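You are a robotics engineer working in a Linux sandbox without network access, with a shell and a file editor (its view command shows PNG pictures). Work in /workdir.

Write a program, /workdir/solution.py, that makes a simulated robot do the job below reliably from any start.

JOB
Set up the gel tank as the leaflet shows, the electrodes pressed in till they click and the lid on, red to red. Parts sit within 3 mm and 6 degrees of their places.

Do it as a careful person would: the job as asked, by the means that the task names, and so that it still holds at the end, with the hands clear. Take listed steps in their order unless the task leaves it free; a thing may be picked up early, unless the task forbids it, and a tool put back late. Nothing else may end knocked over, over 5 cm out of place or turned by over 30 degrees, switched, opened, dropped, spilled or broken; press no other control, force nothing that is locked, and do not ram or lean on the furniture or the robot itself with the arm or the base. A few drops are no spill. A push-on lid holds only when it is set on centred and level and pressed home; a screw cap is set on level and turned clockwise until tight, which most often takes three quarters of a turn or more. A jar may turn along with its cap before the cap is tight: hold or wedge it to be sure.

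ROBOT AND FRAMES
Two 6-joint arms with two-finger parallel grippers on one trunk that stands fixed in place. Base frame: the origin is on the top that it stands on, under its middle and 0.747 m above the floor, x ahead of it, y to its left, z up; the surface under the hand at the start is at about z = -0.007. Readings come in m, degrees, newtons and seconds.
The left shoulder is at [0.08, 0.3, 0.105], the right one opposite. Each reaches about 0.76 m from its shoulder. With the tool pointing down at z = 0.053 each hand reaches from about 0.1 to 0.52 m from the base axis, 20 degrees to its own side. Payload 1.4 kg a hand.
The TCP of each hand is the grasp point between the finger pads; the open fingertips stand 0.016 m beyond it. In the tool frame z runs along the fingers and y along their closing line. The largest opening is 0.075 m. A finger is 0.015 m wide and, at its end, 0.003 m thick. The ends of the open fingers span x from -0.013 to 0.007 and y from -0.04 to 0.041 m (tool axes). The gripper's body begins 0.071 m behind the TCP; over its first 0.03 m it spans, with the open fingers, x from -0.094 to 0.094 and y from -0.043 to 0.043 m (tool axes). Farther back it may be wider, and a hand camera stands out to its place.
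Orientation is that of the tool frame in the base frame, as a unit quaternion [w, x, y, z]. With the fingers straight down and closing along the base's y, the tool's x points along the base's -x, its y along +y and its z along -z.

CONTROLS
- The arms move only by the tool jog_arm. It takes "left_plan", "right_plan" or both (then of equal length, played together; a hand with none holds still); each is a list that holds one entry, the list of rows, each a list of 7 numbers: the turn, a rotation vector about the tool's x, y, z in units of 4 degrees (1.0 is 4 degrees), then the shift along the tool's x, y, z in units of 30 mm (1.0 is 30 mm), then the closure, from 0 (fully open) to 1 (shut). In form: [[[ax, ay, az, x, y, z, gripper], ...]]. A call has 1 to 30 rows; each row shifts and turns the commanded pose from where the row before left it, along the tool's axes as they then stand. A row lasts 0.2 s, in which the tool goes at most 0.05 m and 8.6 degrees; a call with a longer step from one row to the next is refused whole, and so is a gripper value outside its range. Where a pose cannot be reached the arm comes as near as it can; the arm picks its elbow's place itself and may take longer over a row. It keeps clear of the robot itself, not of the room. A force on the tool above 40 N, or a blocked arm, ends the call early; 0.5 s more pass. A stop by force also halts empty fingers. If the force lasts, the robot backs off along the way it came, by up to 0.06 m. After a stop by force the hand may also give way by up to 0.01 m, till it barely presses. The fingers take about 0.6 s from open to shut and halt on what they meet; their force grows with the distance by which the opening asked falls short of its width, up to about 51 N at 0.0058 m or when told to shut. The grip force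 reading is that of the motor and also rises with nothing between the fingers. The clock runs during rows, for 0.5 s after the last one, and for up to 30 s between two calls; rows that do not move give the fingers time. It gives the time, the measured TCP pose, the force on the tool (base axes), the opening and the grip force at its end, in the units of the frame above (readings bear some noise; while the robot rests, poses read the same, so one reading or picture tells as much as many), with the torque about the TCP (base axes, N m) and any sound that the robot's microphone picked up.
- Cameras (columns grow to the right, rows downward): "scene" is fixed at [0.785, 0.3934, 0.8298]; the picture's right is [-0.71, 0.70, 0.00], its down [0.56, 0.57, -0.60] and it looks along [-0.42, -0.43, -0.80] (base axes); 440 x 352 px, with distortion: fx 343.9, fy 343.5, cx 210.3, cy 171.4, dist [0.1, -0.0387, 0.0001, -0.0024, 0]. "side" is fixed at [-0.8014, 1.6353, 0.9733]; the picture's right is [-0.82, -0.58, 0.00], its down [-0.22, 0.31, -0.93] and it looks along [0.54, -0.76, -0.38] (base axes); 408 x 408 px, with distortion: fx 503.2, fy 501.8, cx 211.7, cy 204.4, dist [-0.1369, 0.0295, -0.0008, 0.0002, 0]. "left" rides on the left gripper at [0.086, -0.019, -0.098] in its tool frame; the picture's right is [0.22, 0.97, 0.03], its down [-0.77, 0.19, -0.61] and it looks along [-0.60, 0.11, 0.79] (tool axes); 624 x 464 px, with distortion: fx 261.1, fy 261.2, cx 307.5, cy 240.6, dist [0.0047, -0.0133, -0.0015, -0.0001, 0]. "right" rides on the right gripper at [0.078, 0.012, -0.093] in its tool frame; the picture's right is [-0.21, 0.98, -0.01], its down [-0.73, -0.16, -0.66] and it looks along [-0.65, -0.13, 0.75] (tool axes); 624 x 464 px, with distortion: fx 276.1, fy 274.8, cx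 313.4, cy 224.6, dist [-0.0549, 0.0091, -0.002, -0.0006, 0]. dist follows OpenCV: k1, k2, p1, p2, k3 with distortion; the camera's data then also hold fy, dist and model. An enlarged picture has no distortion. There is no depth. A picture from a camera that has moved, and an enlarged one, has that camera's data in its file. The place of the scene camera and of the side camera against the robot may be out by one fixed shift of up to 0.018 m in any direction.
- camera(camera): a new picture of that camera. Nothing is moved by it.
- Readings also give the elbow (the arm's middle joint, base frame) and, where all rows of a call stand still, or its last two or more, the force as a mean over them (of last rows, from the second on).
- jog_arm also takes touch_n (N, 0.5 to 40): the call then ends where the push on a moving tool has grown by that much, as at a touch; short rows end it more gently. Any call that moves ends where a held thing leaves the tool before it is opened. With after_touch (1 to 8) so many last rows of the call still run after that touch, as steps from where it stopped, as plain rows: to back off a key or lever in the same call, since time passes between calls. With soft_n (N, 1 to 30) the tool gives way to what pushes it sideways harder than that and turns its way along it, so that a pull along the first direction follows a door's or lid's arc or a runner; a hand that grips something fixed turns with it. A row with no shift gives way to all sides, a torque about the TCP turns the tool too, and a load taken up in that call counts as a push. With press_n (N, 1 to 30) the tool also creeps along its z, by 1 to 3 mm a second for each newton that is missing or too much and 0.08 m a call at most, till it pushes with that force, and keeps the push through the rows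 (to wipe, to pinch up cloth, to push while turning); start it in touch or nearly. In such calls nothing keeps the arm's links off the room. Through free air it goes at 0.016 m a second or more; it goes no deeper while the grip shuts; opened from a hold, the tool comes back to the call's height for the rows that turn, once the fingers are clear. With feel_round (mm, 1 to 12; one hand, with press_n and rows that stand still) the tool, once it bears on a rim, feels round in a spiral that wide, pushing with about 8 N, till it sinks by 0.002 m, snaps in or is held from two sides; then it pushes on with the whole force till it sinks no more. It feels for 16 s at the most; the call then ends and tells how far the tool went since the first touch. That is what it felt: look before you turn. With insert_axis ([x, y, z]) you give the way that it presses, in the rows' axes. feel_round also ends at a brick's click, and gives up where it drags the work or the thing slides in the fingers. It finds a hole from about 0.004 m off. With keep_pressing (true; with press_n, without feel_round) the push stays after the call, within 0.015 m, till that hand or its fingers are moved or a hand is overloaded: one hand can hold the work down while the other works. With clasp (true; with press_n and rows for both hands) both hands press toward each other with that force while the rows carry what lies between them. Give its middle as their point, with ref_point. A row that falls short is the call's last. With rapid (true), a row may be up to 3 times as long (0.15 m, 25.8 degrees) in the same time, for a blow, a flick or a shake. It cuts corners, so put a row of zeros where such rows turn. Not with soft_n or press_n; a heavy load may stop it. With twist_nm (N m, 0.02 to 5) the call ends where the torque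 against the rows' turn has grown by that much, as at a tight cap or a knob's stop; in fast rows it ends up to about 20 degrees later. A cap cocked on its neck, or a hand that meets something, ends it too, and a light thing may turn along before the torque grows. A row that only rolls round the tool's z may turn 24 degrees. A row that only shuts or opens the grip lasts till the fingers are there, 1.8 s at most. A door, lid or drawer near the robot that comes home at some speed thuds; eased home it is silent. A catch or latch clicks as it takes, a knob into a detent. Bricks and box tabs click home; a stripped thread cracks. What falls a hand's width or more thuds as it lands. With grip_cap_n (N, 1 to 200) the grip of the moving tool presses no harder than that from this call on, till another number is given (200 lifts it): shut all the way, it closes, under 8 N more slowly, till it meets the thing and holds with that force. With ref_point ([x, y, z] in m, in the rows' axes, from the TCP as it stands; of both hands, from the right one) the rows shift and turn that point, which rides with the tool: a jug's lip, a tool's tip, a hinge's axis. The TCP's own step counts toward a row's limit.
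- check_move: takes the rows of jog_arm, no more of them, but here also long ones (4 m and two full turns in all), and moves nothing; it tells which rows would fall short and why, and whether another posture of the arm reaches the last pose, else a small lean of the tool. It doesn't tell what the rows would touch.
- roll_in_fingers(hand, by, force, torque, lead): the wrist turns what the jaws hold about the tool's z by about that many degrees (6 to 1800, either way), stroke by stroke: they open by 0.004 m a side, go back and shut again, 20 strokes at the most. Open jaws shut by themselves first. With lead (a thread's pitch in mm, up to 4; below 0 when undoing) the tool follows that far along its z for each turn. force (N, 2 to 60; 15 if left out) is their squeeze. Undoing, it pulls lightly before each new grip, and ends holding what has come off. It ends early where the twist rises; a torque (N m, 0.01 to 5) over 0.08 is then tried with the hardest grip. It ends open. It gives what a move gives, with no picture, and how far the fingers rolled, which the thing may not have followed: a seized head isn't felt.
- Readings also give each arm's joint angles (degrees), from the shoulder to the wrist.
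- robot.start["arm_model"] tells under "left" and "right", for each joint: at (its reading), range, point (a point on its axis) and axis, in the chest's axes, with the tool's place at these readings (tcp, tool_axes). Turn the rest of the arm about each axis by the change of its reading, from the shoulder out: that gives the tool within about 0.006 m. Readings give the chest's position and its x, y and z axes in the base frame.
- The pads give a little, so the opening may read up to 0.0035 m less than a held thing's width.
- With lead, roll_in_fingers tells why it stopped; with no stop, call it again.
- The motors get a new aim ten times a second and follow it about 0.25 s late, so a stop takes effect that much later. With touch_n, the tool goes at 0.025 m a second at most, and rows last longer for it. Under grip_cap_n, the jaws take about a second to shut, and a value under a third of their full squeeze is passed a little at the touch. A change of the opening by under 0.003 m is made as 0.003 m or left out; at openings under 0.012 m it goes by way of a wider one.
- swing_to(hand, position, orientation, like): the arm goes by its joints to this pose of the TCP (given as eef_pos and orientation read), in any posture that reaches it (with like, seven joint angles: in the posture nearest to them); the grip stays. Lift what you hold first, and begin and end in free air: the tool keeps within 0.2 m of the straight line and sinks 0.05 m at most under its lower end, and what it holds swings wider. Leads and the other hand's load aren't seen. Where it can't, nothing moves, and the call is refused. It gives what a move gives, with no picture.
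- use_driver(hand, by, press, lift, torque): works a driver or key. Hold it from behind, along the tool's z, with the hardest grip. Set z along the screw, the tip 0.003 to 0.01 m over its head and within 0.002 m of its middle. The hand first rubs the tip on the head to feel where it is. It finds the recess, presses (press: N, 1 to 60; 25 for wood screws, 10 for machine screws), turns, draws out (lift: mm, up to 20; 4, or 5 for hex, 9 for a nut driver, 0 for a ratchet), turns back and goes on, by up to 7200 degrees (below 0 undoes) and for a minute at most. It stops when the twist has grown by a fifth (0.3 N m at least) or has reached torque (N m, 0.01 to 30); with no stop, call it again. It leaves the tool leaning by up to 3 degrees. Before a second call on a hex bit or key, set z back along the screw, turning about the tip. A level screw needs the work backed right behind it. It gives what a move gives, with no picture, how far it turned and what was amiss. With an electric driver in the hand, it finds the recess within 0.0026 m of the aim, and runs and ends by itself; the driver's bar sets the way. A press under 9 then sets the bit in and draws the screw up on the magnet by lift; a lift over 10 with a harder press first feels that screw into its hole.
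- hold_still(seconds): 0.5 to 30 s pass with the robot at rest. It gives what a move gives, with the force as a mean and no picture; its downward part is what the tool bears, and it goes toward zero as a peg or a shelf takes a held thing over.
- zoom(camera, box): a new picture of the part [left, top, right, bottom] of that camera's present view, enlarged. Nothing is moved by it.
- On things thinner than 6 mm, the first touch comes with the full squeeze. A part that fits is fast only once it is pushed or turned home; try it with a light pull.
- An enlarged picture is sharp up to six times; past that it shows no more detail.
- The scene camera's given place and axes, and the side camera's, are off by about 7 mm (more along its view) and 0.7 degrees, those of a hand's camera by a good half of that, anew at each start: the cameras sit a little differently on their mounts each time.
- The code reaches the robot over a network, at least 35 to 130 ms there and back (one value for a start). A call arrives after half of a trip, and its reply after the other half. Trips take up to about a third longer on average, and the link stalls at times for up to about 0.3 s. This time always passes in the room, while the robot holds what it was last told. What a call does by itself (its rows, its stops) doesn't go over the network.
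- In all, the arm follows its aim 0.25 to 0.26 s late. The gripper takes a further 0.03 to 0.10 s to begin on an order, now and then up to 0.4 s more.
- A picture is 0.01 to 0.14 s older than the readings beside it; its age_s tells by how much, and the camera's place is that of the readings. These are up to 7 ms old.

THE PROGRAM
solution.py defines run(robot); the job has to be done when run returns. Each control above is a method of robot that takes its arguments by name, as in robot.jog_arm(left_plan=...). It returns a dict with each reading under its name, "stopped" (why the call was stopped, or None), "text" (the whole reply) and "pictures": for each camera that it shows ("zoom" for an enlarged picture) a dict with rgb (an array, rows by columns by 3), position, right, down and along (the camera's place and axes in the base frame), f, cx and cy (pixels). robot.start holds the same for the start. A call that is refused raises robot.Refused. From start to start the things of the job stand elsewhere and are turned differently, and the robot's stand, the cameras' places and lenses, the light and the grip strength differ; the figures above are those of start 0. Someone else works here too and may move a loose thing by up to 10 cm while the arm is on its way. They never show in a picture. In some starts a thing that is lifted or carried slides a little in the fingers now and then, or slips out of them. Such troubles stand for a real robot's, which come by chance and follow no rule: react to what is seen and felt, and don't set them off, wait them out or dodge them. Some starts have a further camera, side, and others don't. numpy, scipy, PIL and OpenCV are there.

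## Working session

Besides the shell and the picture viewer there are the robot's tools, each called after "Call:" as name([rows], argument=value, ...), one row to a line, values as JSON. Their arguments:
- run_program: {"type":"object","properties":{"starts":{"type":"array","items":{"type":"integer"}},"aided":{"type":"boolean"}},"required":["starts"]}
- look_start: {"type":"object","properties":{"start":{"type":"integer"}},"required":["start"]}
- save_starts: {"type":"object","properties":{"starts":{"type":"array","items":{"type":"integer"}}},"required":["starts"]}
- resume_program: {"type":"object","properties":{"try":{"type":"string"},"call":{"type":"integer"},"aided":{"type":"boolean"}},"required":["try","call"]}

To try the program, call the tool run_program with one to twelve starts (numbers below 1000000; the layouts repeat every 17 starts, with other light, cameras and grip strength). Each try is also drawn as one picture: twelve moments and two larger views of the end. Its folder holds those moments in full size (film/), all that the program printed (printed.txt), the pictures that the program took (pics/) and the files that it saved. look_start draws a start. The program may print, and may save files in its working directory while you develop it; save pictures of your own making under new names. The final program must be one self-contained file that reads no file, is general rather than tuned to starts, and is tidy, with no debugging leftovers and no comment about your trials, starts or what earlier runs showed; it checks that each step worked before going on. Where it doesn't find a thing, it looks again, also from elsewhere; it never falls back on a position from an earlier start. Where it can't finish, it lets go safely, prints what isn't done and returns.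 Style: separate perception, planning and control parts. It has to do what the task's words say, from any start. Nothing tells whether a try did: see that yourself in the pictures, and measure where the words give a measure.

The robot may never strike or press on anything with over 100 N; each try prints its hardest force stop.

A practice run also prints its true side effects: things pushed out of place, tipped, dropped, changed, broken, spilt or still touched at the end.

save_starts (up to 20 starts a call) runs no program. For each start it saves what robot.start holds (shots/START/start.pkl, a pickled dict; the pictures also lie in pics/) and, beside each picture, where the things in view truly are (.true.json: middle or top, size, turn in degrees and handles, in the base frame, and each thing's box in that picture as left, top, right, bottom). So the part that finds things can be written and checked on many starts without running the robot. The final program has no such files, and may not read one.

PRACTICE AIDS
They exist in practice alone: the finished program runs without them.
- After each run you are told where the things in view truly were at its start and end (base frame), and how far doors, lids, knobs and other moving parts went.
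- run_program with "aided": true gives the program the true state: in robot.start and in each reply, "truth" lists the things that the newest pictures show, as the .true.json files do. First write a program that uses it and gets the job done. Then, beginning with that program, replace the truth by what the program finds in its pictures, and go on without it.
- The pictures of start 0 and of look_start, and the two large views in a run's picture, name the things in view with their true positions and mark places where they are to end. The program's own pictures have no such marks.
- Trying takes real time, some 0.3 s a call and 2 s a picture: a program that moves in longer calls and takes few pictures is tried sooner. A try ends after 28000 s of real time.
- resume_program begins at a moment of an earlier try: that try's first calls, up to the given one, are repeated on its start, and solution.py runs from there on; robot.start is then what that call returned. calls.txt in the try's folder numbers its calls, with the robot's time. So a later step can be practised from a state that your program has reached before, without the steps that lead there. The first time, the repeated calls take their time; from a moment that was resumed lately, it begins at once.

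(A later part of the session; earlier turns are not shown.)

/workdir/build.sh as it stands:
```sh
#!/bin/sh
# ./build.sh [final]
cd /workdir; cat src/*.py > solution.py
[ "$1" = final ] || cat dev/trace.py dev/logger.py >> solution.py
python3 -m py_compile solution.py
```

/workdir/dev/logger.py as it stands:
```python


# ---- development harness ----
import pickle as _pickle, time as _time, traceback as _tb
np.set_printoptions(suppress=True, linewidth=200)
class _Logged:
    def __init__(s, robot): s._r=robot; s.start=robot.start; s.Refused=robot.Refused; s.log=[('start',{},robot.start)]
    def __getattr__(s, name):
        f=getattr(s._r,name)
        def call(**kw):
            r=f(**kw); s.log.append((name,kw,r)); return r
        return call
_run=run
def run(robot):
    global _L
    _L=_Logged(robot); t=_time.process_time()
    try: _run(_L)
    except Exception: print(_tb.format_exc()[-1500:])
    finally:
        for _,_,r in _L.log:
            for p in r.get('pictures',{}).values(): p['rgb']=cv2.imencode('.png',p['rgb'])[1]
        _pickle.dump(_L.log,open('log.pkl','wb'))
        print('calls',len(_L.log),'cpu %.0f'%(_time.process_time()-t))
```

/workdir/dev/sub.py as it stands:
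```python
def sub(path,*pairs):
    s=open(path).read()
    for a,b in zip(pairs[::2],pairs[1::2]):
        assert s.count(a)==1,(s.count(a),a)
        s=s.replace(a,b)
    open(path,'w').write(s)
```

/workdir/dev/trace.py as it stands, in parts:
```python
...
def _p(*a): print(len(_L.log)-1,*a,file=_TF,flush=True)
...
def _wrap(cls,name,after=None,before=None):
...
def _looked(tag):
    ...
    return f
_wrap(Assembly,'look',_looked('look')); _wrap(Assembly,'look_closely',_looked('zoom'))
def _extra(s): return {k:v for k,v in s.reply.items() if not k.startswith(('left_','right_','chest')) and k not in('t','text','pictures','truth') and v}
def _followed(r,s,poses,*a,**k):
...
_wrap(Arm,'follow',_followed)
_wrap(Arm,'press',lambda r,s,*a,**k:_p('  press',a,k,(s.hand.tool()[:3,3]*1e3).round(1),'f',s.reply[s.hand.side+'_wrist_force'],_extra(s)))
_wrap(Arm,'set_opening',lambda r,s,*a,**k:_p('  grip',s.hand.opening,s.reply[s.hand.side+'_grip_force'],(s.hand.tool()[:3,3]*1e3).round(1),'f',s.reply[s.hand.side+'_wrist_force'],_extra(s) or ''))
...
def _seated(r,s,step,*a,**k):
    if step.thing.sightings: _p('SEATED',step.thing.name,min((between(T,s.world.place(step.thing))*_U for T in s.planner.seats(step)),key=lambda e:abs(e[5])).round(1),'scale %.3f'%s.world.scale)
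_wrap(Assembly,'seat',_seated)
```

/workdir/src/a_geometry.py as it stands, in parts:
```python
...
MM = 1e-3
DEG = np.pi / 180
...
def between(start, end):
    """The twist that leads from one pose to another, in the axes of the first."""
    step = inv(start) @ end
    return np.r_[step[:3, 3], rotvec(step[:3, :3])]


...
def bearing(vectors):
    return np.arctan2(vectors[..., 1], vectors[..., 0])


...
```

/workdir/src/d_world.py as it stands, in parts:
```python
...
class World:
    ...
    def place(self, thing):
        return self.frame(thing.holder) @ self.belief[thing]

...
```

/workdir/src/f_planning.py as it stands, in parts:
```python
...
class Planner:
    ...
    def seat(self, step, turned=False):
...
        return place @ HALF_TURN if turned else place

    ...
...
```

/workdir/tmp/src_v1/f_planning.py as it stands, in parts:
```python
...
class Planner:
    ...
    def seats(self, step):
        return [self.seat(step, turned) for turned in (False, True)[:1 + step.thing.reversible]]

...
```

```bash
        """Looks for a lost thing anywhere on the table in this picture, and tells whether it is there."""
        camera = hand.camera()
        camera[:3, 3] /= self.scale
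        places = poses_on_lines(picture, thing.shape, camera, shift(self.table / self.scale * Z))
        true_places = places.copy()
        true_places[:, :3, 3] *= self.scale
        fits = []
        for guess in likely_places(picture, thing, inv(camera) @ places[self.is_vacant(thing, true_places)], 5):
            place = camera @ guess
            place[:3, 3] *= self.scale
            self.suppose(thing, place)
            ray = unit(guess[:3, 3] @ guess[:3, :3])
            aim = block_diag((np.eye(3) - np.outer(ray, ray)) / (4 * MM) ** 2, np.eye(3) / (4 * DEG) ** 2)
            doubt = inv(inv(self.expect(hand, thing)[1]) + aim)
            fit = fit_shape(picture, thing.shape, guess, doubt, self.screens(hand, picture, thing))
            if self.convincing(thing, fit) and self.exposure(hand, picture, thing) > .5 \\
                    and colour_match(picture, thing, fit.place) > .35:
                fits.append((fit, place))
        thing.sightings = 0
        if fits:
            fit, place = max(fits, key=lambda entry: entry[0].quality - 3 / entry[0].extent)
            self.suppose(thing, place)
            thing.sightings = int(self.take_in(hand, thing, fit, gate=4.5))
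        return bool(thing.sightings)

    def update(self, hand, picture):
        """Follows the known things in a picture and seeks the others; returns those that it shows."""
        seen = set()
        for thing in self.things.values():
            if self.is_known(thing) and self.track(hand, picture, thing):
                seen.add(thing)
            elif not thing.holder and thing.misses >= min(thing.sightings, 2):
                self.forget(thing)
            if not thing.sightings and self.detect(hand, picture, thing):
                seen.add(thing)
        return seen
'''
open(p,'w').write(s)
sub(p,'''    def deviation(self, key):''','''    def state(self):
        return dict(self.mean), self.covariance.copy()

    def restore(self, state):
        self.mean, self.covariance = state

    def deviation(self, key):''')
sub('src/b_kit.py','''    slides: tuple = (0,)
''','''    slides: tuple = (0,)

    @property
    def middle(self):
        return self.top - self.depth / 2 * Z
''')
E
python3 tmp/e.py
cat > src/e_leaflet.py <<'E'


# ==================================================================================================
# Perception: the leaflet
# ==================================================================================================

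def patches(picture, colour):
    """The middles and areas of the patches of one colour."""
    mask = picture.is_coloured(colour) & (picture.hsv[..., 1] > .4)
    mask = cv2.morphologyEx(mask.astype(np.uint8), cv2.MORPH_CLOSE, np.ones((3, 3)))
    _, _, stats, middles = cv2.connectedComponentsWithStats(mask)
    return [(middle, area) for middle, area in zip(middles[1:], stats[1:, cv2.CC_STAT_AREA]) if area > 40]


def comb_order(world, hand, picture):
    """The combs' colours from the tank's black end, which the leaflet draws on the left, to its red
    end; None if the picture doesn't show the three drawn combs close together in a row."""
    boxes = [world.box(hand, picture, thing) for thing in world.known() if set(thing.marks) & set(TEETH)]
    largest, order = 0, None
    for trio in itertools.product(*(patches(picture, colour) for colour in TEETH)):
        middles, areas = map(np.array, zip(*trio))
        ranks = np.argsort(-bearing(picture.rays(middles) @ hand.camera()[:3, :3].T))
        first, second = np.diff(middles[ranks], axis=0) / np.sqrt(areas.mean())
        in_a_row = norm(first - second) < .45 and 1.2 < norm(first + second) < 4
        real = any(((middles > low) & (middles < high)).all(1).any() for low, high in boxes)
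        if in_a_row and not real and areas.min() > max(largest, areas.max() / 2.5):
            largest, order = areas.min(), [list(TEETH)[rank] for rank in ranks]
    return order
E
cat > src/f_planning.py <<'E'


# ==================================================================================================
# Planning
# ==================================================================================================

FINGERTIP = 15 * MM
SAFE_MARGIN = 3 * DEG
CARRY_HEIGHT = 100 * MM
HALF_TURN = turn(np.pi * Z)


class Setback(Exception):
    """Something went wrong in a way that another try may mend."""


@dataclass
class Step:
    """A part, what it goes into, its seat there, the height over the seat at which it may first
    touch (both in millimetres), and whether it has to be pressed till it clicks."""

    thing: Thing
    base: Thing
    seat: tuple
    entry: float
    clicks: bool = False


def assembly_steps(things, combs):
    """The leaflet's steps, given the combs' colours from the black end to the red end."""
    tank, tray = things["tank"], things["tray"]
    return [
        Step(things["red electrode"], tank, (91.8, 0, 13.5), 37, clicks=True),
        Step(things["black electrode"], tank, (-91.8, 0, 13.5), 37, clicks=True),
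        Step(tray, tank, (0, 0, 25.6), 25),
        Step(things["first gate"], tank, (-57.6, 0, 25.6), 25),
        Step(things["second gate"], tank, (57.6, 0, 25.6), 25),
        *[Step(things[f"{colour} comb"], tray, (x, 0, 5.4), 11) for colour, x in zip(combs, (-30, 0, 30))],
        Step(things["lid"], tank, (0, 0, 43.8), 11, clicks=True),
    ]


@dataclass
class Grip:
    """A hand, the tool's pose in the part's axes, the tab that it takes, what it costs to lean or
    to grip off centre, and the opening to come with."""

    hand: Hand
    tool: np.ndarray
    tab: Tab
    cost: float = 0
    opening: float = 0


def raised(place, height):
    return shift(height * Z) @ place


def pointing_down(position, heading):
    return shift(position) @ turn(heading * Z) @ turn(np.pi * Y)


def within_reach(hand, tool):
    """The pose, leant outwards as little as the arm needs to reach it, or as suits it best."""
    axis = unit(np.cross(tool[:3, 3] - hand.chain.foot, Z))
    leans = np.arange(0, 46) * DEG
    leant = pose(about(axis, leans) @ tool[:3, :3], tool[:3, 3])
    return leant[np.argmax(np.minimum(hand.margin(leant), SAFE_MARGIN) - leans / 10)]


def straight_line(start, end, step, angle=5 * DEG):
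    """Poses along the straight way, without the start."""
    change = between(start, end)
    count = int(max(norm(change[:3]) / step, norm(change[3:]) / angle)) + 1
    return [start @ twist(change * (i + 1) / count) for i in range(count)]


class Planner:
    """Chooses grips, places to change grip at, viewpoints and ways from what the world holds."""

    # Places over the table from which each hand's camera covers its side of the work.
    LOOKOUTS = [("right", .3, -.14), ("right", .36, -.36), ("right", .47, -.3), ("right", .42, -.49),
                ("right", .28, -.43), ("left", .29, -.09), ("left", .29, .05), ("left", .365, .04),
                ("right", .365, -.1), ("right", .3, 0), ("right", .25, -.28), ("right", .33, -.6),
                ("right", .5, -.42), ("left", .24, .12), ("left", .36, .13)]

    def __init__(self, world):
        self.world = world
        self.vacated = {}

    # ---- Grips ----

    def seat(self, step, turned=False):
        place = self.world.place(step.base) @ shift(np.array(step.seat) * MM * self.world.scale)
        return place @ HALF_TURN if turned else place

    def grips(self, thing):
        """Every way to take a part by a tab."""
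        for tab, way in itertools.product(thing.tabs, BOTH):
            level = np.transpose([np.cross(way * tab.closing, -Z), way * tab.closing, -Z])
            for slide, lean in itertools.product(tab.slides, range(-30, 31, 6)):
                tips = (tab.top + slide * level[:, 0] - tab.depth * Z) * MM * self.world.scale
                tool = pose(level @ rot(lean * DEG * Y), tips) @ shift((2 * MM, 0, -FINGERTIP))
                for hand in self.world.hands.values():
                    yield Grip(hand, tool, tab, (lean / 15) ** 2 + abs(slide) / 16)

    def room(self, grip, thing, place, gap):
        """The least distance from the table or the other things to the hand, with the part at this
        place and each finger that far off its tab."""
        world = self.world
        camera = apply(world.belief[grip.hand.mount], block(22, 22, (-25, 2)) * MM)
        fingers = finger_shape(round(grip.tab.thickness * world.scale + 2 * gap / MM)).samples.point
        points = apply(place @ grip.tool, np.r_[fingers, PALM.samples.point, camera])
        gaps = [other.shape.gaps(apply(inv(world.place(other)), points) / world.scale).min()
                for other in world.known() if other is not thing]
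        return min([points[:, 2].min() - world.table + 3 * MM, *gaps])

    def fit_opening(self, grip, thing):
        """Sets the opening that leaves the fingers the most leeway, and returns that leeway."""
        place = self.world.place(thing)
        leeway, gap = max((min(gap, self.room(grip, thing, place, gap)), gap)
                          for gap in np.array([2, 3, 4, 5, 7]) * MM)
        grip.opening = grip.tab.thickness * self.world.scale * MM + 2 * gap
        return leeway

    @staticmethod
    def tightness(leeway):
        return (6 * MM / (leeway + 1.5 * MM)) ** 2 if leeway > -MM else np.inf

    @staticmethod
    def strain(grip, places, rise=30 * MM, least=SAFE_MARGIN):
        """What it costs the arm to hold the part at each place and above it; infinite out of reach."""
        margin = np.minimum(*(grip.hand.margin(raised(places, height) @ grip.tool) for height in (0, rise)))
        distance = norm(places[..., :3, 3] - grip.hand.chain.foot, axis=-1)
        return np.where(margin > least, (8 * DEG / np.maximum(margin, DEG)) ** 2 + 2 * distance, np.inf)

    def best_seat(self, step, grip, least=SAFE_MARGIN):
        """What it costs to seat a part in this grip, and whether it goes in turned end for end."""
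        options = []
        for turned in (False, True)[:1 + step.thing.reversible]:
            seat = self.seat(step, turned)
            cost = self.strain(grip, seat, (step.entry + 8) * MM, least)
            if np.isfinite(cost):
                cost += self.tightness(self.room(grip, step.thing, seat, 2 * MM))
            options.append((cost, turned))
        return min(options)

    def resting_places(self, thing):
        """Free poses on the table amid the places where the kit has stood, and how cramped each is.
        Where a thin part stood, its rack is taken to be."""
        world, cell = self.world, 2 * MM
        standing = {other: world.corners(other) for other in world.known() if not other.holder}
        ground = np.concatenate([*standing.values(), *self.vacated.values()])
        low, high = ground.min(0) - .2, ground.max(0) + .2

        def cells(points):
            return np.rint((points - low)[..., :2] / cell).astype(np.int32)

        def paint(points, value, border):
            outline = cv2.convexHull(cells(points))
            cv2.fillConvexPoly(free, outline, value)
            cv2.polylines(free, [outline], True, value, 1 + round(2 * border / cell))
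        free = np.zeros(cells(high)[::-1], np.uint8)
        paint(ground, 1, 30 * MM)
        for other, corners in standing.items():
            if other is not thing:
                paint(corners, 0, 0)
        for other, corners in self.vacated.items():
            if other.shape.high[0] < 10 * MM:
                paint(corners, 0, 15 * MM)
        clearance = cv2.distanceTransform(free, cv2.DIST_L2, 5) * cell
        x, y, yaw = np.reshape(np.meshgrid(*(np.arange(low[k] + .2, high[k] - .2, 10 * MM) for k in (0, 1)),
                                           np.arange(0, 360, 15) * DEG), (3, -1))
        places = pose(about(Z, yaw + bearing(world.place(world.tank)[:3, 0])), np.c_[x, y, 0 * x + world.table])
        sole = np.array(list(itertools.product(np.linspace(-1, 1, 9), np.linspace(-1, 1, 5), [0])))
        column, row = cells(apply(places, sole * thing.shape.high * world.scale)).T
        room = clearance[row, column].min(0)
        chosen = np.flatnonzero(room > 7 * MM)
        chosen = np.random.default_rng(0).permutation(chosen)[:1500]
        return places[chosen], (20 * MM / room[chosen]) ** 2

    def costs_to_go(self, step, grips, places, penalties):
        """What is left to pay from holding a part in each grip, and from its resting at each place,
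        if it may be put down and taken anew on its way to the seat."""
        holding = np.array([self.best_seat(step, grip)[0] for grip in grips])
        strains = np.array([self.strain(grip, places) for grip in grips])
        for _ in range(2):
            resting = 12 + penalties + (strains.T + holding + [grip.cost for grip in grips]).min(1)
            holding = np.minimum(holding, (strains + resting).min(1, initial=np.inf))
        return holding, resting

    def next_grip(self, step):
        """The grip with which to begin a part's way to its seat."""
        thing, grips = step.thing, list(self.grips(step.thing))
        costs, _ = self.costs_to_go(step, grips, *self.resting_places(thing))
        costs += [grip.cost + self.strain(grip, self.world.place(thing)) for grip in grips]
        best, choice = np.inf, None
        for k in np.argsort(costs):
            if costs[k] >= best:
                break
            cost = costs[k] + self.tightness(self.fit_opening(grips[k], thing))
            if cost < best:
                best, choice = cost, grips[k]
        if choice is None:
            raise Setback("no arm can take it to its seat from where it is")
        return choice

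    def stopover(self, step, grip):
        """Where to put down a part that is held in this grip, so as to take it anew."""
        thing = step.thing
        places, penalties = self.resting_places(thing)
        _, costs = self.costs_to_go(step, list(self.grips(thing)), places, penalties)
        costs = np.minimum(costs, 1e3 + penalties) + self.strain(grip, places, least=DEG)
        costs += 3 * norm(places[:, :3, 3] - self.world.place(thing)[:3, 3], axis=1)
        for k in np.argsort(costs)[:100]:
            if np.isfinite(costs[k]) and self.room(grip, thing, places[k], 5 * MM) > 2 * MM:
                return places[k]
        raise Setback("there is no free place to put it down")

    # ---- Ways ----

    def lowest_point(self, hand, tool):
        """The height of the lowest point of the hand and its load in this pose."""
        load = self.world.load(hand)
        carried = [self.world.corners(load, self.world.belief[load])] if load else []
        return apply(tool, np.concatenate([hand.fingers().corners, PALM.corners, *carried]))[:, 2].min()

    def clear_height(self):
        """A height that clears the whole kit."""
        lid = self.world.things["lid"]
        return self.world.table + CARRY_HEIGHT + 15 * MM * (lid.holder is self.world.tank)

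    def aloft(self, hand, tool):
        """A reachable pose over this one in which the hand and its load clear the whole kit."""
        for _ in range(3):
            tool = within_reach(hand, raised(tool, max(0, self.clear_height() - self.lowest_point(hand, tool))))
        return tool

    def way(self, hand, goal):
        """Poses that lead up, across in an arc of the joints, and down to the goal. While it turns
        the lid, the hand draws back and rises, so that the lid's ends keep off what stands around."""
        start = hand.tool()
        first, last = self.aloft(hand, start), self.aloft(hand, goal)
        joints, change = hand.joints_for(first), hand.joints_for(last) - hand.joints_for(first)
        count = int(max(abs(change[:3]).max() / (3.5 * DEG), abs(change[3:]).max() / (5.5 * DEG))) + 1
        swing = min(1, norm(between(first, last)[3:]) / 2) * (self.world.things["lid"].holder is hand)
        arc = []
        for share in np.arange(1, count + 1) / count:
            detour = shift(np.array([-.06, 0, .015]) * swing * np.sin(share * np.pi))
            arc.append(self.aloft(hand, detour @ hand.tool(joints + change * share)))
        poses = straight_line(start, first, 20 * MM) + arc + straight_line(last, goal, 20 * MM)
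        return [tool for tool in poses[:-1] if hand.margin(tool) > 0] + [goal]

    # ---- Viewpoints ----

    def lookouts(self, near=None):
        """Hands with poses to search the table from; those nearest to a given point come first."""
        spots = self.LOOKOUTS if near is None else sorted(self.LOOKOUTS, key=lambda spot: norm(spot[1:] - near[:2]))
        for turned, (side, x, y) in itertools.product(np.radians([0, 40, -40]), spots):
            hand = self.world.hands[side]
            position = np.array([x, y, self.clear_height() + 25 * MM])
            yield hand, within_reach(hand, pointing_down(position, bearing(position - hand.chain.foot) / 2 + turned))

    def reading_poses(self):
        """Hands with poses from which their cameras look ahead at what stands behind the kit."""
        for lean, (side, y) in itertools.product((35, 50, 20), (("left", .25), ("left", .12), ("right", -.1),
                                                                ("left", .38), ("right", -.3))):
            yield self.world.hands[side], pointing_down((.35, y, .19), 0) @ turn(-lean * DEG * Y)

    def beside(self, hand, tool, attempt):
        """A pose over this one and to its side, from which the fingers don't hide what is below it.
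        The first try looks from the side of the tank."""
        way = np.sign((self.world.place(self.world.tank) - tool)[:3, 3] @ tool[:3, 1] + 5 * MM) * (-1) ** attempt
        poses = [self.aloft(hand, tool @ shift(offset * way * MM * Y)) for offset in (40, -40, 20, -20, 0)]
        return max(poses, key=lambda candidate: min(hand.margin(candidate), 2 * DEG))

    def parking(self, hand):
        """A pose out of the other arm's way, high over the table."""
        return within_reach(hand, pointing_down(hand.chain.foot + (.2, 0, .2), 0))
E
cat > src/g_control.py <<'E'


# ==================================================================================================
# Control
# ==================================================================================================

class Arm:
    """Moves one arm to true poses. The command is led beyond the joints' friction in the way that
    each has to turn; whatever else keeps the joints off their command is learnt as a bias."""

    FRICTION = np.radians([.22, .22, .28, .2, .25, .25])
    STIFFNESS = np.array([80, 80, 80, 10, 10, 10])
    WIDEST = 75 * MM

    def __init__(self, robot, hand):
        self.robot, self.hand = robot, hand
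        self.aim = hand.joints
        self.lead, self.bias = np.zeros(6), np.zeros(6)
        self.opening = self.WIDEST
        self.reply = robot.start
        self.clicked = False

    def _rows(self, aims):
        closure = np.clip(1 - self.opening / self.WIDEST, 0, 1)
        rows, at = [], self.hand.chain.forward(self.aim)
        for aim in aims:
            for tool in straight_line(at, self.hand.chain.forward(aim), 45 * MM, 8 * DEG):
                step, at = between(at, tool), tool
                rows.append([*step[3:] / (4 * DEG), *step[:3] / (30 * MM), closure])
        return np.array(rows).tolist()

    def _play(self, aims):
        """Commands these joint angles in turn."""
        rows, self.aim = self._rows(aims), aims[-1]
        for first in range(0, len(rows), 30):
            self.reply = self.robot.jog_arm(**{f"{self.hand.side}_plan": [rows[first:first + 30]]})
            self.hand.take_reading(self.reply)
            self.clicked |= any(sound in str(self.reply.get("heard")) for sound in ("snap", "click"))
            if self.reply["stopped"]:
                self.aim = self.hand.joints
                raise Setback(self.reply["stopped"])

    def follow(self, poses, touching=False):
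        aims, at = [], self.hand.joints
        for joints in map(self.hand.joints_for, poses):
            self.lead = np.clip(self.lead + 3 * (joints - at), -self.FRICTION, self.FRICTION)
            aims.append(joints + self.lead + self.bias)
            at = joints
        self._play(aims + aims[-1:])
        lag = self.aim - self.hand.joints
        self.lead = np.clip(lag - self.bias, -self.FRICTION, self.FRICTION)
        if not touching:
            self.bias = np.clip(lag - self.lead, -3 * DEG, 3 * DEG)
            self.aim = self.hand.joints + self.lead + self.bias

    def glide(self, goal, step=12 * MM, touching=False):
        self.follow(straight_line(self.hand.tool(), goal, step), touching)

    def lower(self, goal):
        """Goes down gently, and tells by how much something kept the tool above the goal."""
        self.glide(goal, 4 * MM, touching=True)
        return self.hand.tool()[2, 3] - goal[2, 3]

    def lift(self, height):
        self.glide(raised(self.hand.tool(), height), 8 * MM)

    def is_at(self, goal, tolerance):
        """Whether the tool is within the tolerance sideways, and nearly so in height and angle."""
        error = between(goal, self.hand.tool())
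        sideways = goal[:3, :3] @ (error[:3] + np.cross(error[3:], 30 * MM * Z))
        return norm(sideways * [1, 1, .35]) < tolerance and norm(error[3:]) * 70 * MM < tolerance

    def settle(self, goal, tolerance=.6 * MM):
        for _ in range(6):
            if self.is_at(goal, tolerance):
                break
            self.glide(goal)
            tolerance *= 1.1

    def set_opening(self, opening):
        self.opening = opening
        self._play([self.aim] * 3)

    def relax(self):
        """Stops pushing on whatever the tool touches."""
        self.lead = np.zeros(6)
        self._play(list(np.linspace(self.aim, self.hand.joints + self.bias, 4)[1:]))

    def press(self, point, force):
        """Pushes straight down at a point of the load, by commanding each joint as far beyond
        where it is as its share of that force takes."""
        hand = self.hand
        held = apply(inv(hand.tool()), point)
        levers = np.array([apply(hand.tool(hand.joints + 1e-6 * joint), held)[2] - point[2] for joint in np.eye(6)])
        aim = hand.joints + self.bias - force * levers * 1e6 / self.STIFFNESS
        aim = np.clip(aim, hand.chain.low + DEG, hand.chain.high - DEG)
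        self._play([*np.linspace(self.aim, aim, 6)[1:], aim])


class Watch:
    """Moves the hands about and looks through their cameras."""

    def __init__(self, robot):
        self.robot = robot
        self.world = World(robot.start)
        self.planner = Planner(self.world)
        self.arms = {hand: Arm(robot, hand) for hand in self.world.hands.values()}
        self.parked = set()
        self.picture = None

    def park(self, hand):
        if hand not in self.parked:
            self.arms[hand].follow(self.planner.way(hand, self.planner.parking(hand)))
            self.parked.add(hand)

    def travel(self, hand, goal):
        for other in self.arms:
            if other is not hand:
                self.park(other)
        self.parked.discard(hand)
        self.arms[hand].follow(self.planner.way(hand, goal))

    def photograph(self, hand):
        self.picture = Picture(self.robot.camera(camera=hand.side)["pictures"][hand.side])
        return self.picture

    def look(self, hand):
        return self.world.update(hand, self.photograph(hand))

    def look_closely(self, hand, *things):
        """Enlarges the part of the last picture that shows these things; returns those it finds."""
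        world, whole = self.world, self.picture
        boxes = np.concatenate([world.box(hand, whole, thing) for thing in things])
        low, high = np.clip([boxes.min(0) - 10, boxes.max(0) + 10], 0, whole.size)
        half = np.clip(max((high - low) / whole.size), .25, 1) * whole.size / 2
        middle = np.clip((low + high) / 2, half, whole.size - half)
        box = np.r_[middle - half, middle + half].astype(int).tolist()
        picture = Picture(self.robot.zoom(camera=hand.side, box=box)["pictures"]["zoom"], whole.white)
        return {thing for thing in things if world.is_known(thing) and world.track(hand, picture, thing)}

    def inspect(self, hand, *things):
        """Looks at things in a whole picture and in an enlarged one; returns all that either shows."""
        return self.look(hand) | self.look_closely(hand, *things)

    def search(self, things, most=None):
        """Looks from one place after another till each of the things has been seen twice."""
        world, first = self.world, things[0]
        near = world.place(first)[:3, 3] if first.sightings else world.last_seen.get(first)
        for hand, tool in itertools.islice(self.planner.lookouts(near), most):
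            if all(thing.sightings > 1 for thing in things):
                break
            if not world.load(hand):
                self.arms[hand].opening = Arm.WIDEST
            self.travel(hand, self.planner.aloft(hand, tool))
            self.look(hand)

    def find(self, thing):
        self.search([thing])
        if thing.sightings < 2:
            raise Defeat(f"the {thing.name} is nowhere to be seen")

    def confirm(self, hand, thing, millimetres, degrees):
        """Makes sure that a thing on the table is still about where it was."""
        world = self.world
        before = world.place(thing)
        world.doubt(thing, millimetres, degrees)
        seen = self.look(hand)
        if not (self.look_closely(hand, thing) or thing in seen and not thing.misses):
            world.forget(thing)
            raise Setback(f"the {thing.name} isn't where it was")
        if norm(world.corners(thing) - world.corners(thing, before), axis=1).max() > 20 * MM:
            raise Setback(f"the {thing.name} has moved")

    def read_leaflet(self):
        for hand, tool in self.planner.reading_poses():
            self.travel(hand, tool)
            order = comb_order(self.world, hand, self.photograph(hand))
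            if order:
                return order
        raise Defeat("the leaflet can't be read")


class Defeat(Exception):
    """The job can't be finished."""


class Assembly(Watch):
    """Carries out the steps, looking before and after each move that matters."""

    TRIES = 10
    # Where to aim next (millimetres along and across the tank) while a part lands on an edge.
    NUDGES = [(0, 0), (1.5, 0), (-1.5, 0), (0, 1.5), (0, -1.5), (2, 2), (-2, -2), (2, -2), (-2, 2)]
    PUSHES = (14, 22, 29, 35)

    def __init__(self, robot):
        super().__init__(robot)
        self.tab = None

    def present_grip(self, thing):
        return Grip(thing.holder, inv(self.world.belief[thing]), self.tab)

    def check_hold(self, thing):
        """Makes sure that the fingers are as far apart as the part's tab is thick."""
        if thing.holder.opening < self.tab.thickness * MM / 3:
            self.world.forget(thing)
            raise Setback("the fingers are empty")

    def find_in_hand(self, thing):
        """Looks how a part lies in the fingers, allowing more and more for its having slid."""
        hand, closing = thing.holder, self.tab.closing
        self.check_hold(thing)
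        for slide in (1.5, 6):
            self.world.belief.loosen(thing, spread(slide * (1.1 - closing), slide * (.1 + 1.5 * closing)))
            if thing in self.inspect(hand, thing):
                return
        raise Setback("it can't be made out in the fingers")

    def take(self, thing, grip, attempt):
        world, planner, hand, arm = self.world, self.planner, grip.hand, self.arms[grip.hand]

        def above(height):
            return raised(world.place(thing), height * MM) @ grip.tool
        arm.opening = grip.opening
        self.travel(hand, planner.beside(hand, above(0), attempt))
        self.confirm(hand, thing, 4, 4)
        arm.glide(planner.aloft(hand, above(0)))
        arm.settle(above(28), 1.5 * MM)
        self.confirm(hand, thing, .5, .5)
        if planner.fit_opening(grip, thing) < -MM:
            raise Setback("there is no room for the fingers")
        arm.opening = grip.opening
        arm.settle(above(grip.tab.depth + 3))
        if arm.lower(above(0)) > 7 * MM:
            raise Setback("the fingers landed on something")
        arm.settle(above(0), MM)
        planner.vacated.setdefault(thing, world.corners(thing))
        arm.set_opening(0)
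        if abs(hand.opening + MM - grip.tab.thickness * MM * world.scale) > 2 * MM + .06 * hand.opening:
            arm.set_opening(grip.opening)
            world.forget(thing)
            raise Setback("the fingers missed it")
        self.tab = grip.tab
        world.clamp(thing, hand, grip.tab)
        arm.lift(30 * MM)
        self.find_in_hand(thing)

    def release(self, arm):
        arm.relax()
        arm.set_opening(arm.hand.opening + 9 * MM)

    def put_down(self, thing, place):
        world, hand, arm = self.world, thing.holder, self.arms[thing.holder]

        def above(height):
            return raised(place, height * MM) @ inv(world.belief[thing])
        self.travel(hand, above(25))
        self.find_in_hand(thing)
        arm.settle(above(10), 1.5 * MM)
        for height in (-4, -8, -12):
            if arm.lower(above(height)) > 3 * MM:
                break
        self.release(arm)
        world.hand_over(thing, None, spread(2, 2))
        arm.lift(30 * MM)

    def line_up(self, step, above):
        """Brings a held part to rest just over its seat, guided by the hand's camera."""
        hand, arm = step.thing.holder, self.arms[step.thing.holder]
        arm.settle(above(step.entry + 5), 1.2 * MM)
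        for _ in range(3):
            self.inspect(hand, step.thing, step.base)
            if arm.is_at(above(step.entry + 4), .7 * MM):
                break
            arm.settle(above(step.entry + 4))

    def goes_home(self, step, seat, above):
        """Lowers a part into its seat, presses it if it has to click, and tells whether it is home."""
        thing, arm = step.thing, self.arms[step.thing.holder]
        arm.clicked = False
        if step.entry > 15 and arm.lower(above(step.entry - 10)) > 4.5 * MM:
            return False
        arm.lower(above(-3))
        self.check_hold(thing)
        height = self.world.place(thing)[2, 3] - seat[2, 3]
        if not step.clicks:
            return height < 5 * MM
        for force in self.PUSHES:
            if not arm.clicked and height < 12 * MM:
                arm.press(self.world.place(thing)[:3, 3], force)
        return arm.clicked

    def seat(self, step, attempt):
        world, planner, thing = self.world, self.planner, step.thing
        hand, arm = thing.holder, self.arms[thing.holder]
        _, turned = planner.best_seat(step, self.present_grip(thing), 0)

        def above(height, nudge=(0, 0)):
            return planner.seat(step, turned) @ shift(np.r_[nudge, height] * MM) @ inv(world.belief[thing])
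        self.travel(hand, planner.aloft(hand, shift(-.05 * X * (thing.name == "lid")) @ above(step.entry)))
        world.doubt(world.tank, 3, 1.5)
        self.find_in_hand(thing)
        self.confirm(hand, world.tank, .5, .3)
        arm.glide(planner.aloft(hand, above(step.entry)))
        for nudge in self.NUDGES:
            self.line_up(step, partial(above, nudge=nudge))
            home = self.goes_home(step, planner.seat(step, turned), partial(above, nudge=nudge))
            world.doubt(world.tank, 1, .5)
            if home:
                break
            arm.relax()
            arm.lift((above(step.entry + 5) - hand.tool())[2, 3])
            self.find_in_hand(thing)
        else:
            raise Setback("it doesn't go into its seat")
        self.release(arm)
        world.lodge(thing, step.base, np.array(step.seat) * MM)
        arm.lift(35 * MM)
        self.inspect(hand, world.tank, thing)

    def complete(self, step):
        """Brings a part to its seat, by way of the table where one grip won't do."""
        thing, planner = step.thing, self.planner
        for attempt in range(self.TRIES):
            try:
                self.find(self.world.tank)
                if not thing.holder:
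                    self.find(thing)
                    self.take(thing, planner.next_grip(step), attempt)
                grip = self.present_grip(thing)
                if np.isfinite(planner.best_seat(step, grip, 0)[0]):
                    self.seat(step, attempt)
                else:
                    self.put_down(thing, planner.stopover(step, grip))
            except Setback as setback:
                print(f"Trouble with the {thing.name}: {setback}.")
                self.recover(thing)
            if thing.holder is step.base:
                return
        raise Defeat(f"the {thing.name} could not be seated")

    def recover(self, thing):
        """After a setback, finds out whether the part is still in the fingers."""
        if isinstance(thing.holder, Hand):
            with suppress(Setback):
                self.arms[thing.holder].relax()
                self.check_hold(thing)

    def run(self):
        things = self.world.things
        try:
            self.search(list(things.values()), most=10)
            for step in assembly_steps(things, self.read_leaflet()):
                self.complete(step)
        except (Defeat, Setback) as reason:
            missing = [name for name, thing in things.items() if thing.tabs and not isinstance(thing.holder, Thing)]
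            print(f"Not done, because {reason}. Not in place: {', '.join(missing)}.")
        for hand in self.arms:
            self.park(hand)


def run(robot):
    Assembly(robot).run()
E
sed -i 's/^from functools import cached_property, lru_cache/from functools import cached_property, lru_cache, partial/; s/^from dataclasses import dataclass, field/from contextlib import suppress\nfrom dataclasses import dataclass, field/' src/a_geometry.py
cat > dev/t_plan.py <<'E'
exec(open('dev/off.py').read())
from layouts import layouts
rng=np.random.default_rng(int(sys.argv[1]) if len(sys.argv)>1 else 0)
def make(s,T):
    st=pickle.load(open(f'shots/{s}/start.pkl','rb')); W=World(st); B=W.belief
    for h in W.hands.values():
        B.put(h.offsets,rng.normal(0,1,6)*np.radians([.4,.4,.4,3,2.5,2.5]),np.eye(6)*(.3*DEG)**2); B.assign(h.shift,h._levelling_shift,[h.offsets],np.eye(3)*1e-6)
    tk=T['gel tank'][0]; B.put('scale',[tk['size'][0]/.232],np.eye(1)*1e-6); B.put('table',[tk['foot_top_z'][0]],np.eye(1)*1e-6)
    for n,ts in T.items():
        if n in NAMES:
            for t,w in zip(ts,('first ','second ')):
                th=W.things[w+'gate' if 'gate' in n else NAMES[n]]; th.sightings=3
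                B.put(th,shift([*t['centre'][:2],t['centre'][2]-th.shape.high[2]*W.scale/2])@turn(t['yaw']*DEG*Z),spread(1,1))
    return W
if __name__=='__main__':
  for s,T in sorted(layouts().items()):
    if 'gel tank' not in T: continue
    W=make(s,T); P=Planner(W); B=W.belief; out=[]; t0=time.process_time()
    lf=T['gel tank leaflet'][0]; F=inv(shift([*lf['centre'][:2],lf['foot_top_z'][0]])@turn(lf['yaw']*DEG*Z)); near=[1]
    def go(h,goal):
        for tool in P.way(h,goal):
            l=W.load(h); pts=apply(F@tool,np.concatenate([h.fingers().corners,PALM.corners]+([W.corners(l,B[l])] if l else [])))
            near[0]=min(near[0],np.maximum(abs(pts[:,0])-.21,(-.0965+.5*pts[:,2]-pts[:,1])*.89).min())
        h.joints=h.joints_for(goal)
    for step in assembly_steps(W.things,list(TEETH)):
        th=step.thing
        if not th.sightings: continue
        o=th.name[:3]+':'
        try:
          for leg in range(4):
            g=P.next_grip(step); h=g.hand; h.opening=g.opening
            o+=f"{h.side[0]}{np.degrees(np.arcsin(g.tool[2,0])):.0f}"+(f"/{g.tab.thickness}" if th.name=='lid' else '')
            lee=P.fit_opening(g,th)
            if lee<3.9*MM: o+=f'(lee{lee*1e3:.1f})'
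            go(h,P.beside(h,W.place(th)@g.tool,0)); go(h,W.place(th)@g.tool); P.vacated.setdefault(th,W.corners(th)); W.hand_over(th,h,spread(1,1))
            c,turned=P.best_seat(step,g,0)
            if np.isfinite(c): go(h,P.seat(step,turned)@g.tool); W.lodge(th,step.base,np.array(step.seat)*MM); break
            pl=P.stopover(step,g); go(h,pl@g.tool); W.hand_over(th,None,spread(1,1)); r=inv(W.place(W.tank))@pl
            o+=f"->({r[0,3]*1e3:.0f},{r[1,3]*1e3:.0f},{bearing(r[:3,0])/DEG:.0f})"
        except Setback as e: o+='FAIL '+str(e)[:10]
        out.append(o)
    print(s,' '.join(out),'leaf %.0f'%(near[0]*1e3),'%.0fs'%(time.process_time()-t0),flush=True)
E
python3 dev/t_plan.py
```

```text
0 red:r-18 bla:l0 tra:r-18 fir:r-6 sec:r-6 blu:r-6 gre:r-6 ora:r-6 lid:l-18/14 leaf 43 8s
1 red:r0 bla:r0 tra:r0 fir:r0 sec:r0 blu:r0 gre:r0 ora:r0 lid:r-12/14 leaf 54 8s
2 red:r0 bla:r0 tra:r0 fir:r-6 sec:r-6 blu:r0 gre:r-6 ora:r0 lid:r-6/14 leaf 36 7s
3 red:r0 bla:l0 tra:r-30 fir:r-6 sec:r-6 blu:r0 gre:r0 ora:r0 lid:l-18/14->(-128,153,-165)r6/14 leaf 41 9s
4 red:r-6 bla:l-6 tra:r0 fir:r-6 sec:r-6 blu:r0 gre:r0 ora:r0 lid:l-24/14->(-69,138,-165)r0/14 leaf 35 8s
5 red:r-6 bla:l6 tra:r6 fir:r-12 sec:r-12 blu:r-6 gre:r-6 ora:r-6 lid:r-24/50->(22,129,180)r0/14 leaf 38 8s
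6 red:r0 bla:r0 tra:r-6 fir:r-6 sec:r-6 blu:r0 gre:r0 ora:r0 lid:r-24/50->(17,151,180)r0/14 leaf 30 9s
7 red:r0 bla:l0 tra:r0 fir:r-6 sec:r-6 blu:r0 gre:r0 ora:r0 lid:l-12/14->(-130,137,-165)r6/14 leaf 67 8s
8 red:r0 bla:l6 tra:r-6 fir:r-6 sec:r-12 blu:r-6 gre:r-6 ora:r-6 lid:r-30/50->(76,140,180)r0/14 leaf 52 8s
9 red:r0 bla:l0 tra:r0 fir:r-6 sec:r-6 blu:r0 gre:r0 ora:r0 lid:r-18/14->(8,153,180)r0/14 leaf 16 8s
10 red:r0 bla:l6 tra:r0 fir:r-6 sec:r-6 blu:r0 gre:r-6 ora:r0 lid:r-18/14->(23,141,180)r0/14 leaf 12 8s
11 red:r0 bla:r0 tra:r0 fir:r0 sec:r0 blu:r0 gre:r0 ora:r0 lid:r0/14 leaf 61 7s
12 red:r0 bla:r0 tra:r0 fir:r-6 sec:r-6 blu:r0 gre:r0 ora:r0 lid:r-12/14 leaf 65 7s
13 red:r0 bla:r6 tra:r-6 fir:r-6 sec:r-6 blu:r0 gre:r0 ora:r0 lid:r-24/50->(42,150,180)r0/14 leaf 48 9s
15 red:l0->(-148,-13,165)r0 bla:l0 tra:r0 fir:r-6 sec:r-6 blu:r-6 gre:r-6 ora:r0 lid:l-12/14 leaf 60 8s
16 red:r0 bla:r0 tra:r0 fir:r-6 sec:r-6 blu:r0 gre:r0 ora:r0 lid:r12/50 leaf 38 7s
```

```bash
cd /workdir && export OMP_NUM_THREADS=1 && cat > tmp/e.py <<'E'
exec(open('dev/sub.py').read())
sub('src/f_planning.py','return places[chosen], (20 * MM / room[chosen]) ** 2','return places[chosen], (10 * MM / room[chosen]) ** 2 + 30 * abs(x[chosen] - ground[:, 0].mean())')
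sub('dev/trace.py',"_wrap(Assembly,'look',_looked('look')); _wrap(Assembly,'look_closely',_looked('zoom'))","_wrap(Watch,'look',_looked('look')); _wrap(Watch,'look_closely',_looked('zoom'))",
"not k.startswith(('left_','right_','chest'))","not k.startswith(('left','right','chest','stops so','stopped in'))",
"_p('  press',a,k,","_p('  press',a[1:],k,",
"""    if step.thing.sightings: _p('SEATED',step.thing.name,min((between(T,s.world.place(step.thing))*_U for T in s.planner.seats(step)),key=lambda e:abs(e[5])).round(1),'scale %.3f'%s.world.scale)
_wrap(Assembly,'seat',_seated)""",
"""    _p('HOME' if r else 'BLOCKED',step.thing.name,min((between(s.planner.seat(step,t),s.world.place(step.thing))*_U for t in (0,1)),key=lambda e:abs(e[5])).round(1),'scale %.3f'%s.world.scale)
_wrap(Assembly,'goes_home',_seated)
_wrap(Assembly,'put_down',before=lambda s,th,pl,*a:_p('PUT',th.name,(pl[:3,3]*1e3).round(0),round(bearing(pl[:3,0])/DEG)))
_wrap(Watch,'read_leaflet',lambda r,s:_p('LEAFLET',r))
_wrap(World,'forget',before=lambda s,th:th.sightings and _p('  forget',th.name,th.sightings,(s.place(th)[:3,3]*1e3).round(0)))
_wrap(World,'detect',lambda r,s,h,p,th:r and _p('  found',th.name,(s.place(th)[:3,3]*1e3).round(0),round(bearing(s.place(th)[:3,0])/DEG),'up %.2f'%s.place(th)[2,2]))""")
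E
python3 tmp/e.py; ./build.sh
```

```text
(no output)
```

Call:
run_program(starts=[26,28], aided=true)

```text
start 26: the program ran to its end; ended at 905 s after 588 calls; force stops 0; side effects: none; picture: runs/011_start26/film.png
truly, at the start (base frame, m): gel tray middle [0.496, -0.214, 0.018], turned -59.0 degrees; casting gate middle [0.394, -0.399, 0.022], turned 81.0 degrees; casting gate middle [0.426, -0.438, 0.022], turned -79.0 degrees; blue gel comb middle [0.285, -0.413, 0.023], turned -85.0 degrees; green gel comb middle [0.285, -0.336, 0.019], turned 80.0 degrees; orange gel comb middle [0.263, -0.379, 0.019], turned 104.0 degrees; gel tank lid middle [0.359, 0.083, 0.026], turned 86.0 degrees; black electrode middle [0.243, 0.085, 0.034], turned -85.0 degrees; red electrode middle [0.243, 0.047, 0.034], turned 97.0 degrees; teal lab t-shirt middle [0.275, 0.366, 0.038], its own corners (two of the hem, then the upper outer ends) [[0.308, 0.467, -0.005], [0.293, 0.435, -0.005], [0.227, 0.46, 0.024], [0.241, 0.46, -0.003]], the middle of its top edge [0.257, 0.303, 0.069], 13% lying open; gel tank leaflet middle [0.562, 0.173, 0.126], turned -77.0 degrees; gel tank kit board middle [0.321, -0.15, 0.008], turned -85.0 degrees; gel tank middle [0.27, -0.154, 0.024], turned -85.0 degrees; teal sample box right side middle [0.286, -0.526, -0.19], turned to 0.0 degrees (shut 90.0, open 0.0); orange tube case middle [0.425, -0.611, -0.182], turned -128.0 degrees
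truly, at the end (base frame, m): gel tray middle [0.27, -0.154, 0.044], turned -85.0 degrees; casting gate middle [0.265, -0.101, 0.045], turned 95.0 degrees; casting gate middle [0.275, -0.208, 0.045], turned -85.0 degrees; blue gel comb middle [0.268, -0.126, 0.048], turned -86.0 degrees; green gel comb middle [0.271, -0.154, 0.048], turned 94.0 degrees; orange gel comb middle [0.272, -0.182, 0.048], turned 94.0 degrees; gel tank lid middle [0.347, -0.028, 0.047], turned -71.0 degrees; black electrode middle [0.263, -0.069, 0.046], turned 95.0 degrees; red electrode middle [0.277, -0.24, 0.046], turned 95.0 degrees; teal lab t-shirt middle [0.275, 0.366, 0.038], its own corners (two of the hem, then the upper outer ends) [[0.308, 0.467, -0.005], [0.293, 0.435, -0.005], [0.227, 0.46, 0.024], [0.241, 0.46, -0.003]], the middle of its top edge [0.257, 0.303, 0.069], 13% lying open; gel tank middle [0.27, -0.154, 0.024], turned -85.0 degrees; gel tank kit board middle [0.321, -0.15, 0.008], turned -85.0 degrees; gel tank leaflet middle [0.562, 0.173, 0.126], turned -77.0 degrees; teal sample box right side middle [0.286, -0.526, -0.19], turned to 0.0 degrees (shut 90.0, open 0.0)
truly, parts that move: teal sample box right side turns from 90 (shut) to 0 (open) degrees: 0 at the start, 0 to 0 on the way, 0 at the end
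Trouble with the lid: the tank isn't where it was.
Trouble with the lid: the tank isn't where it was.
Trouble with the lid: stopped in row 13 (right hand): the held thing left the tool; the commanded pose is now the measured one.
Trouble with the lid: the tank isn't where it was.
Trouble with the lid: the tank isn't where it was.
Trouble with the lid: stopped in row 6 (right hand): the held thing left the tool; the commanded pose is now the measured one.
Not done, because the lid is nowhere to be seen. Not in place: lid.
calls 589 cpu 66

start 28: the program ran to its end; ended at 444 s after 269 calls; force stops 0; side effects: none; picture: runs/011_start28/film.png
truly, at the start (base frame, m): gel tray middle [0.388, -0.391, 0.019], turned -77.0 degrees; casting gate middle [0.314, -0.488, 0.02], turned 68.0 degrees; casting gate middle [0.321, -0.533, 0.02], turned 84.0 degrees; blue gel comb middle [0.195, -0.474, 0.021], turned -97.0 degrees; green gel comb middle [0.203, -0.4, 0.017], turned 79.0 degrees; orange gel comb middle [0.195, -0.425, 0.017], turned 75.0 degrees; gel tank lid middle [0.365, 0.007, 0.024], turned 86.0 degrees; black electrode middle [0.256, 0.028, 0.032], turned -97.0 degrees; red electrode middle [0.255, -0.031, 0.032], turned 78.0 degrees; teal lab t-shirt middle [0.344, 0.295, 0.035], its own corners (two of the hem, then the upper outer ends) [[0.397, 0.387, -0.008], [0.375, 0.358, -0.008], [0.316, 0.396, 0.021], [0.329, 0.393, -0.006]], the middle of its top edge [0.315, 0.238, 0.068], 13% lying open; gel tank leaflet middle [0.586, 0.064, 0.123], turned -98.0 degrees; gel tank middle [0.233, -0.214, 0.022], turned -97.0 degrees; vacuum manifold kit board middle [0.488, 0.002, -0.184], turned -97.0 degrees; gel tank kit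 board middle [0.286, -0.221, 0.006], turned -97.0 degrees
truly, at the end (base frame, m): gel tray middle [0.233, -0.214, 0.042], turned 83.0 degrees; casting gate middle [0.314, -0.488, 0.02], turned 68.0 degrees; casting gate middle [0.321, -0.533, 0.02], turned 84.0 degrees; blue gel comb middle [0.195, -0.474, 0.021], turned -97.0 degrees; green gel comb middle [0.203, -0.4, 0.017], turned 79.0 degrees; orange gel comb middle [0.195, -0.425, 0.017], turned 75.0 degrees; gel tank lid middle [0.365, 0.007, 0.024], turned 86.0 degrees; black electrode middle [0.244, -0.128, 0.044], turned -97.0 degrees; red electrode middle [0.223, -0.301, 0.044], turned 83.0 degrees; teal lab t-shirt middle [0.344, 0.295, 0.036], its own corners (two of the hem, then the upper outer ends) [[0.397, 0.387, -0.008], [0.375, 0.358, -0.008], [0.316, 0.396, 0.021], [0.329, 0.393, -0.006]], the middle of its top edge [0.315, 0.238, 0.068], 13% lying open; gel tank middle [0.233, -0.214, 0.022], turned -97.0 degrees; gel tank kit board middle [0.286, -0.221, 0.006], turned -97.0 degrees; gel tank leaflet middle [0.586, 0.064, 0.123], turned -98.0 degrees
Not done, because the first gate is nowhere to be seen. Not in place: lid, blue comb, green comb, orange comb, first gate, second gate.
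calls 270 cpu 27
```

```bash
cd /workdir && cat > tr.sh <<'E'
#!/bin/sh
# tr.sh run [from to] : short trace
f=$(ls -d runs/$1*/ | head -1)trace.txt
if [ -z "$2" ]; then grep -E "TAKE|HOME|BLOCKED|PUT|LEAFLET|!|press|forget" $f | cut -c1-150
else awk -v a=$2 -v b=$3 '$1>=a && $1<=b' $f | grep -vE "${4:-xxxx}" | cut -c1-${5:-190}; fi
E
chmod +x tr.sh; ./tr.sh 011_start26; ./tr.sh 011_start28 0 30 move
```

```text
28 LEAFLET ['blue', 'green', 'orange']
28 TAKE red electrode right lean 0 open 23 [244.  48.   2.]
55   press (14,) {} [ 277.2 -239.9   64.1] f [-1.7, -0.5, 14.1] {'heard': 'snap'}
55 HOME red electrode [-0.  -0.3  0.7  0.3  0.1  0. ] scale 0.940
60 TAKE black electrode left lean 0 open 23 [244.  86.   3.]
92   press (14,) {} [263.8 -68.5  62.8] f [-2.0, 0.3, 12.4] {}
93   press (22,) {} [261.7 -68.   59.2] f [-0.9, -1.1, 20.7] {'heard': 'snap'}
93 HOME black electrode [-0.8 -4.2 -3.2 -0.7  0.2 -0.2] scale 0.940
98 TAKE tray right lean 0 open 17 [ 495. -214.   -4.]
126 HOME tray [0.2 0.2 1.2 0.1 0.1 0.1] scale 0.940
131 TAKE first gate right lean -6 open 20 [ 393. -400.    0.]
165 HOME first gate [ 0.5  0.1  1.1  0.  -0.1  0.4] scale 0.940
170 TAKE second gate right lean -6 open 20 [ 426. -439.    0.]
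206 HOME second gate [ 0.6 -0.2  1.5 -0.   0.  -0.1] scale 0.939
211 TAKE blue comb right lean 0 open 18 [ 286. -414.    6.]
239 HOME blue comb [-0.2 -0.6  1.7  0.   0.  -0. ] scale 0.939
244 TAKE green comb right lean 0 open 18 [ 286. -337.    2.]
267 HOME green comb [-0.3  0.5  2.1 -0.2  0.  -0.1] scale 0.939
272 TAKE orange comb right lean 0 open 18 [ 264. -380.    2.]
302 HOME orange comb [ 0.6  0.4  2.   0.1 -0.   0.1] scale 0.939
307 TAKE lid left lean -6 open 27 [360.  83.   1.]
322 PUT lid [394.  31.   0.] 110
330 TAKE lid right lean 6 open 27 [393.  33.   1.]
352   forget tank 67 [ 270. -155.    0.]
374   forget tank 2 [ 275. -205.    0.]
386   ! follow Setback('stopped in row 13 (right hand): the held thing left the tool; the commanded pose is now the measured one')
387   forget lid 60 [ 379. -325.  127.]
394 TAKE lid right lean 0 open 61 [ 380. -298.    4.]
414   forget tank 2 [ 275. -204.    0.]
454   forget tank 2 [ 274. -204.    0.]
470   ! follow Setback('stopped in row 6 (right hand): the held thing left the tool; the commanded pose is now the measured one')
471   forget lid 14 [373. -58. 120.]
3   found tray [ 391. -390.   -2.] -76 up 1.00
3   found lid [366.  10.  -2.] 87 up 1.00
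3   found red electrode [256. -30.  -1.] 78 up 1.00
3   found black electrode [256.  30.  -2.] -97 up 1.00
3   found first gate [ 257. -118.   -0.] 83 up 0.99
3    look r tray+0.54/191(18.7,1.4) lid+0.55/111(7.4,0.7) red e+0.58/116(1.3,0.4) black+0.65/134(0.7,0.9) blue-0.08/33 first+0.48/18(8.7,8.3) secon-0.49/18
5    look r tray+0.56/197(5.8,0.9) secon-0.42/16
7    look r tray+0.57/191(2.9,0.4) orang-0.25/40 secon-0.43/20
9    look r tray+0.63/174(1.7,0.4) secon-0.59/8
11   found blue comb [ 194. -475.    1.] 83 up 1.00
11   found green comb [ 202. -399.    2.] 79 up 1.00
11   found orange comb [ 194. -425.   -2.] -105 up 1.00
11   found second gate [ 313. -489.    1.] 68 up 1.00
11    look r tray+0.41/129(0.6,0.5) blue+0.42/72(9.1,1.4) green+0.48/37(32.3,7.3) orang+0.52/46(7.1,1.1) secon+0.46/54(8.4,2.1)
14   found tank [ 233. -214.   -3.] -99 up 1.00
14    look l tank+0.49/187(2.3,1.9) tray+0.44/139(8.4,1.6) lid+0.59/97(5.7,0.8) red e+0.66/89(0.3,0.5) black+0.64/83(2.1,0.2) green+0.48/61(4.1,2.8) first-0.25/23 secon+0.54/58(6.3,2.7)
16    look l tank+0.49/212(3.4,0.8) tray+0.46/75(1.0,0.7) lid+0.57/97(0.4,0.6) red e+0.62/95(0.8,0.6) black+0.53/105(0.3,1.2) first-0.28/61
18    look l lid+0.67/140(1.2,0.2) red e+0.65/27(3.1,0.6) black+0.69/23(1.7,1.4) first-0.32/14
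21    look r tray+0.60/97(1.3,0.8) lid+0.55/139(1.4,0.3) red e+0.69/23(2.6,0.7) black+0.63/37(2.3,0.7)
23    look r tank+0.53/140(1.1,1.0) lid+0.63/108(1.1,0.6) red e+0.58/56(2.1,0.3) black+0.57/88(0.7,0.5) first-0.25/25
```

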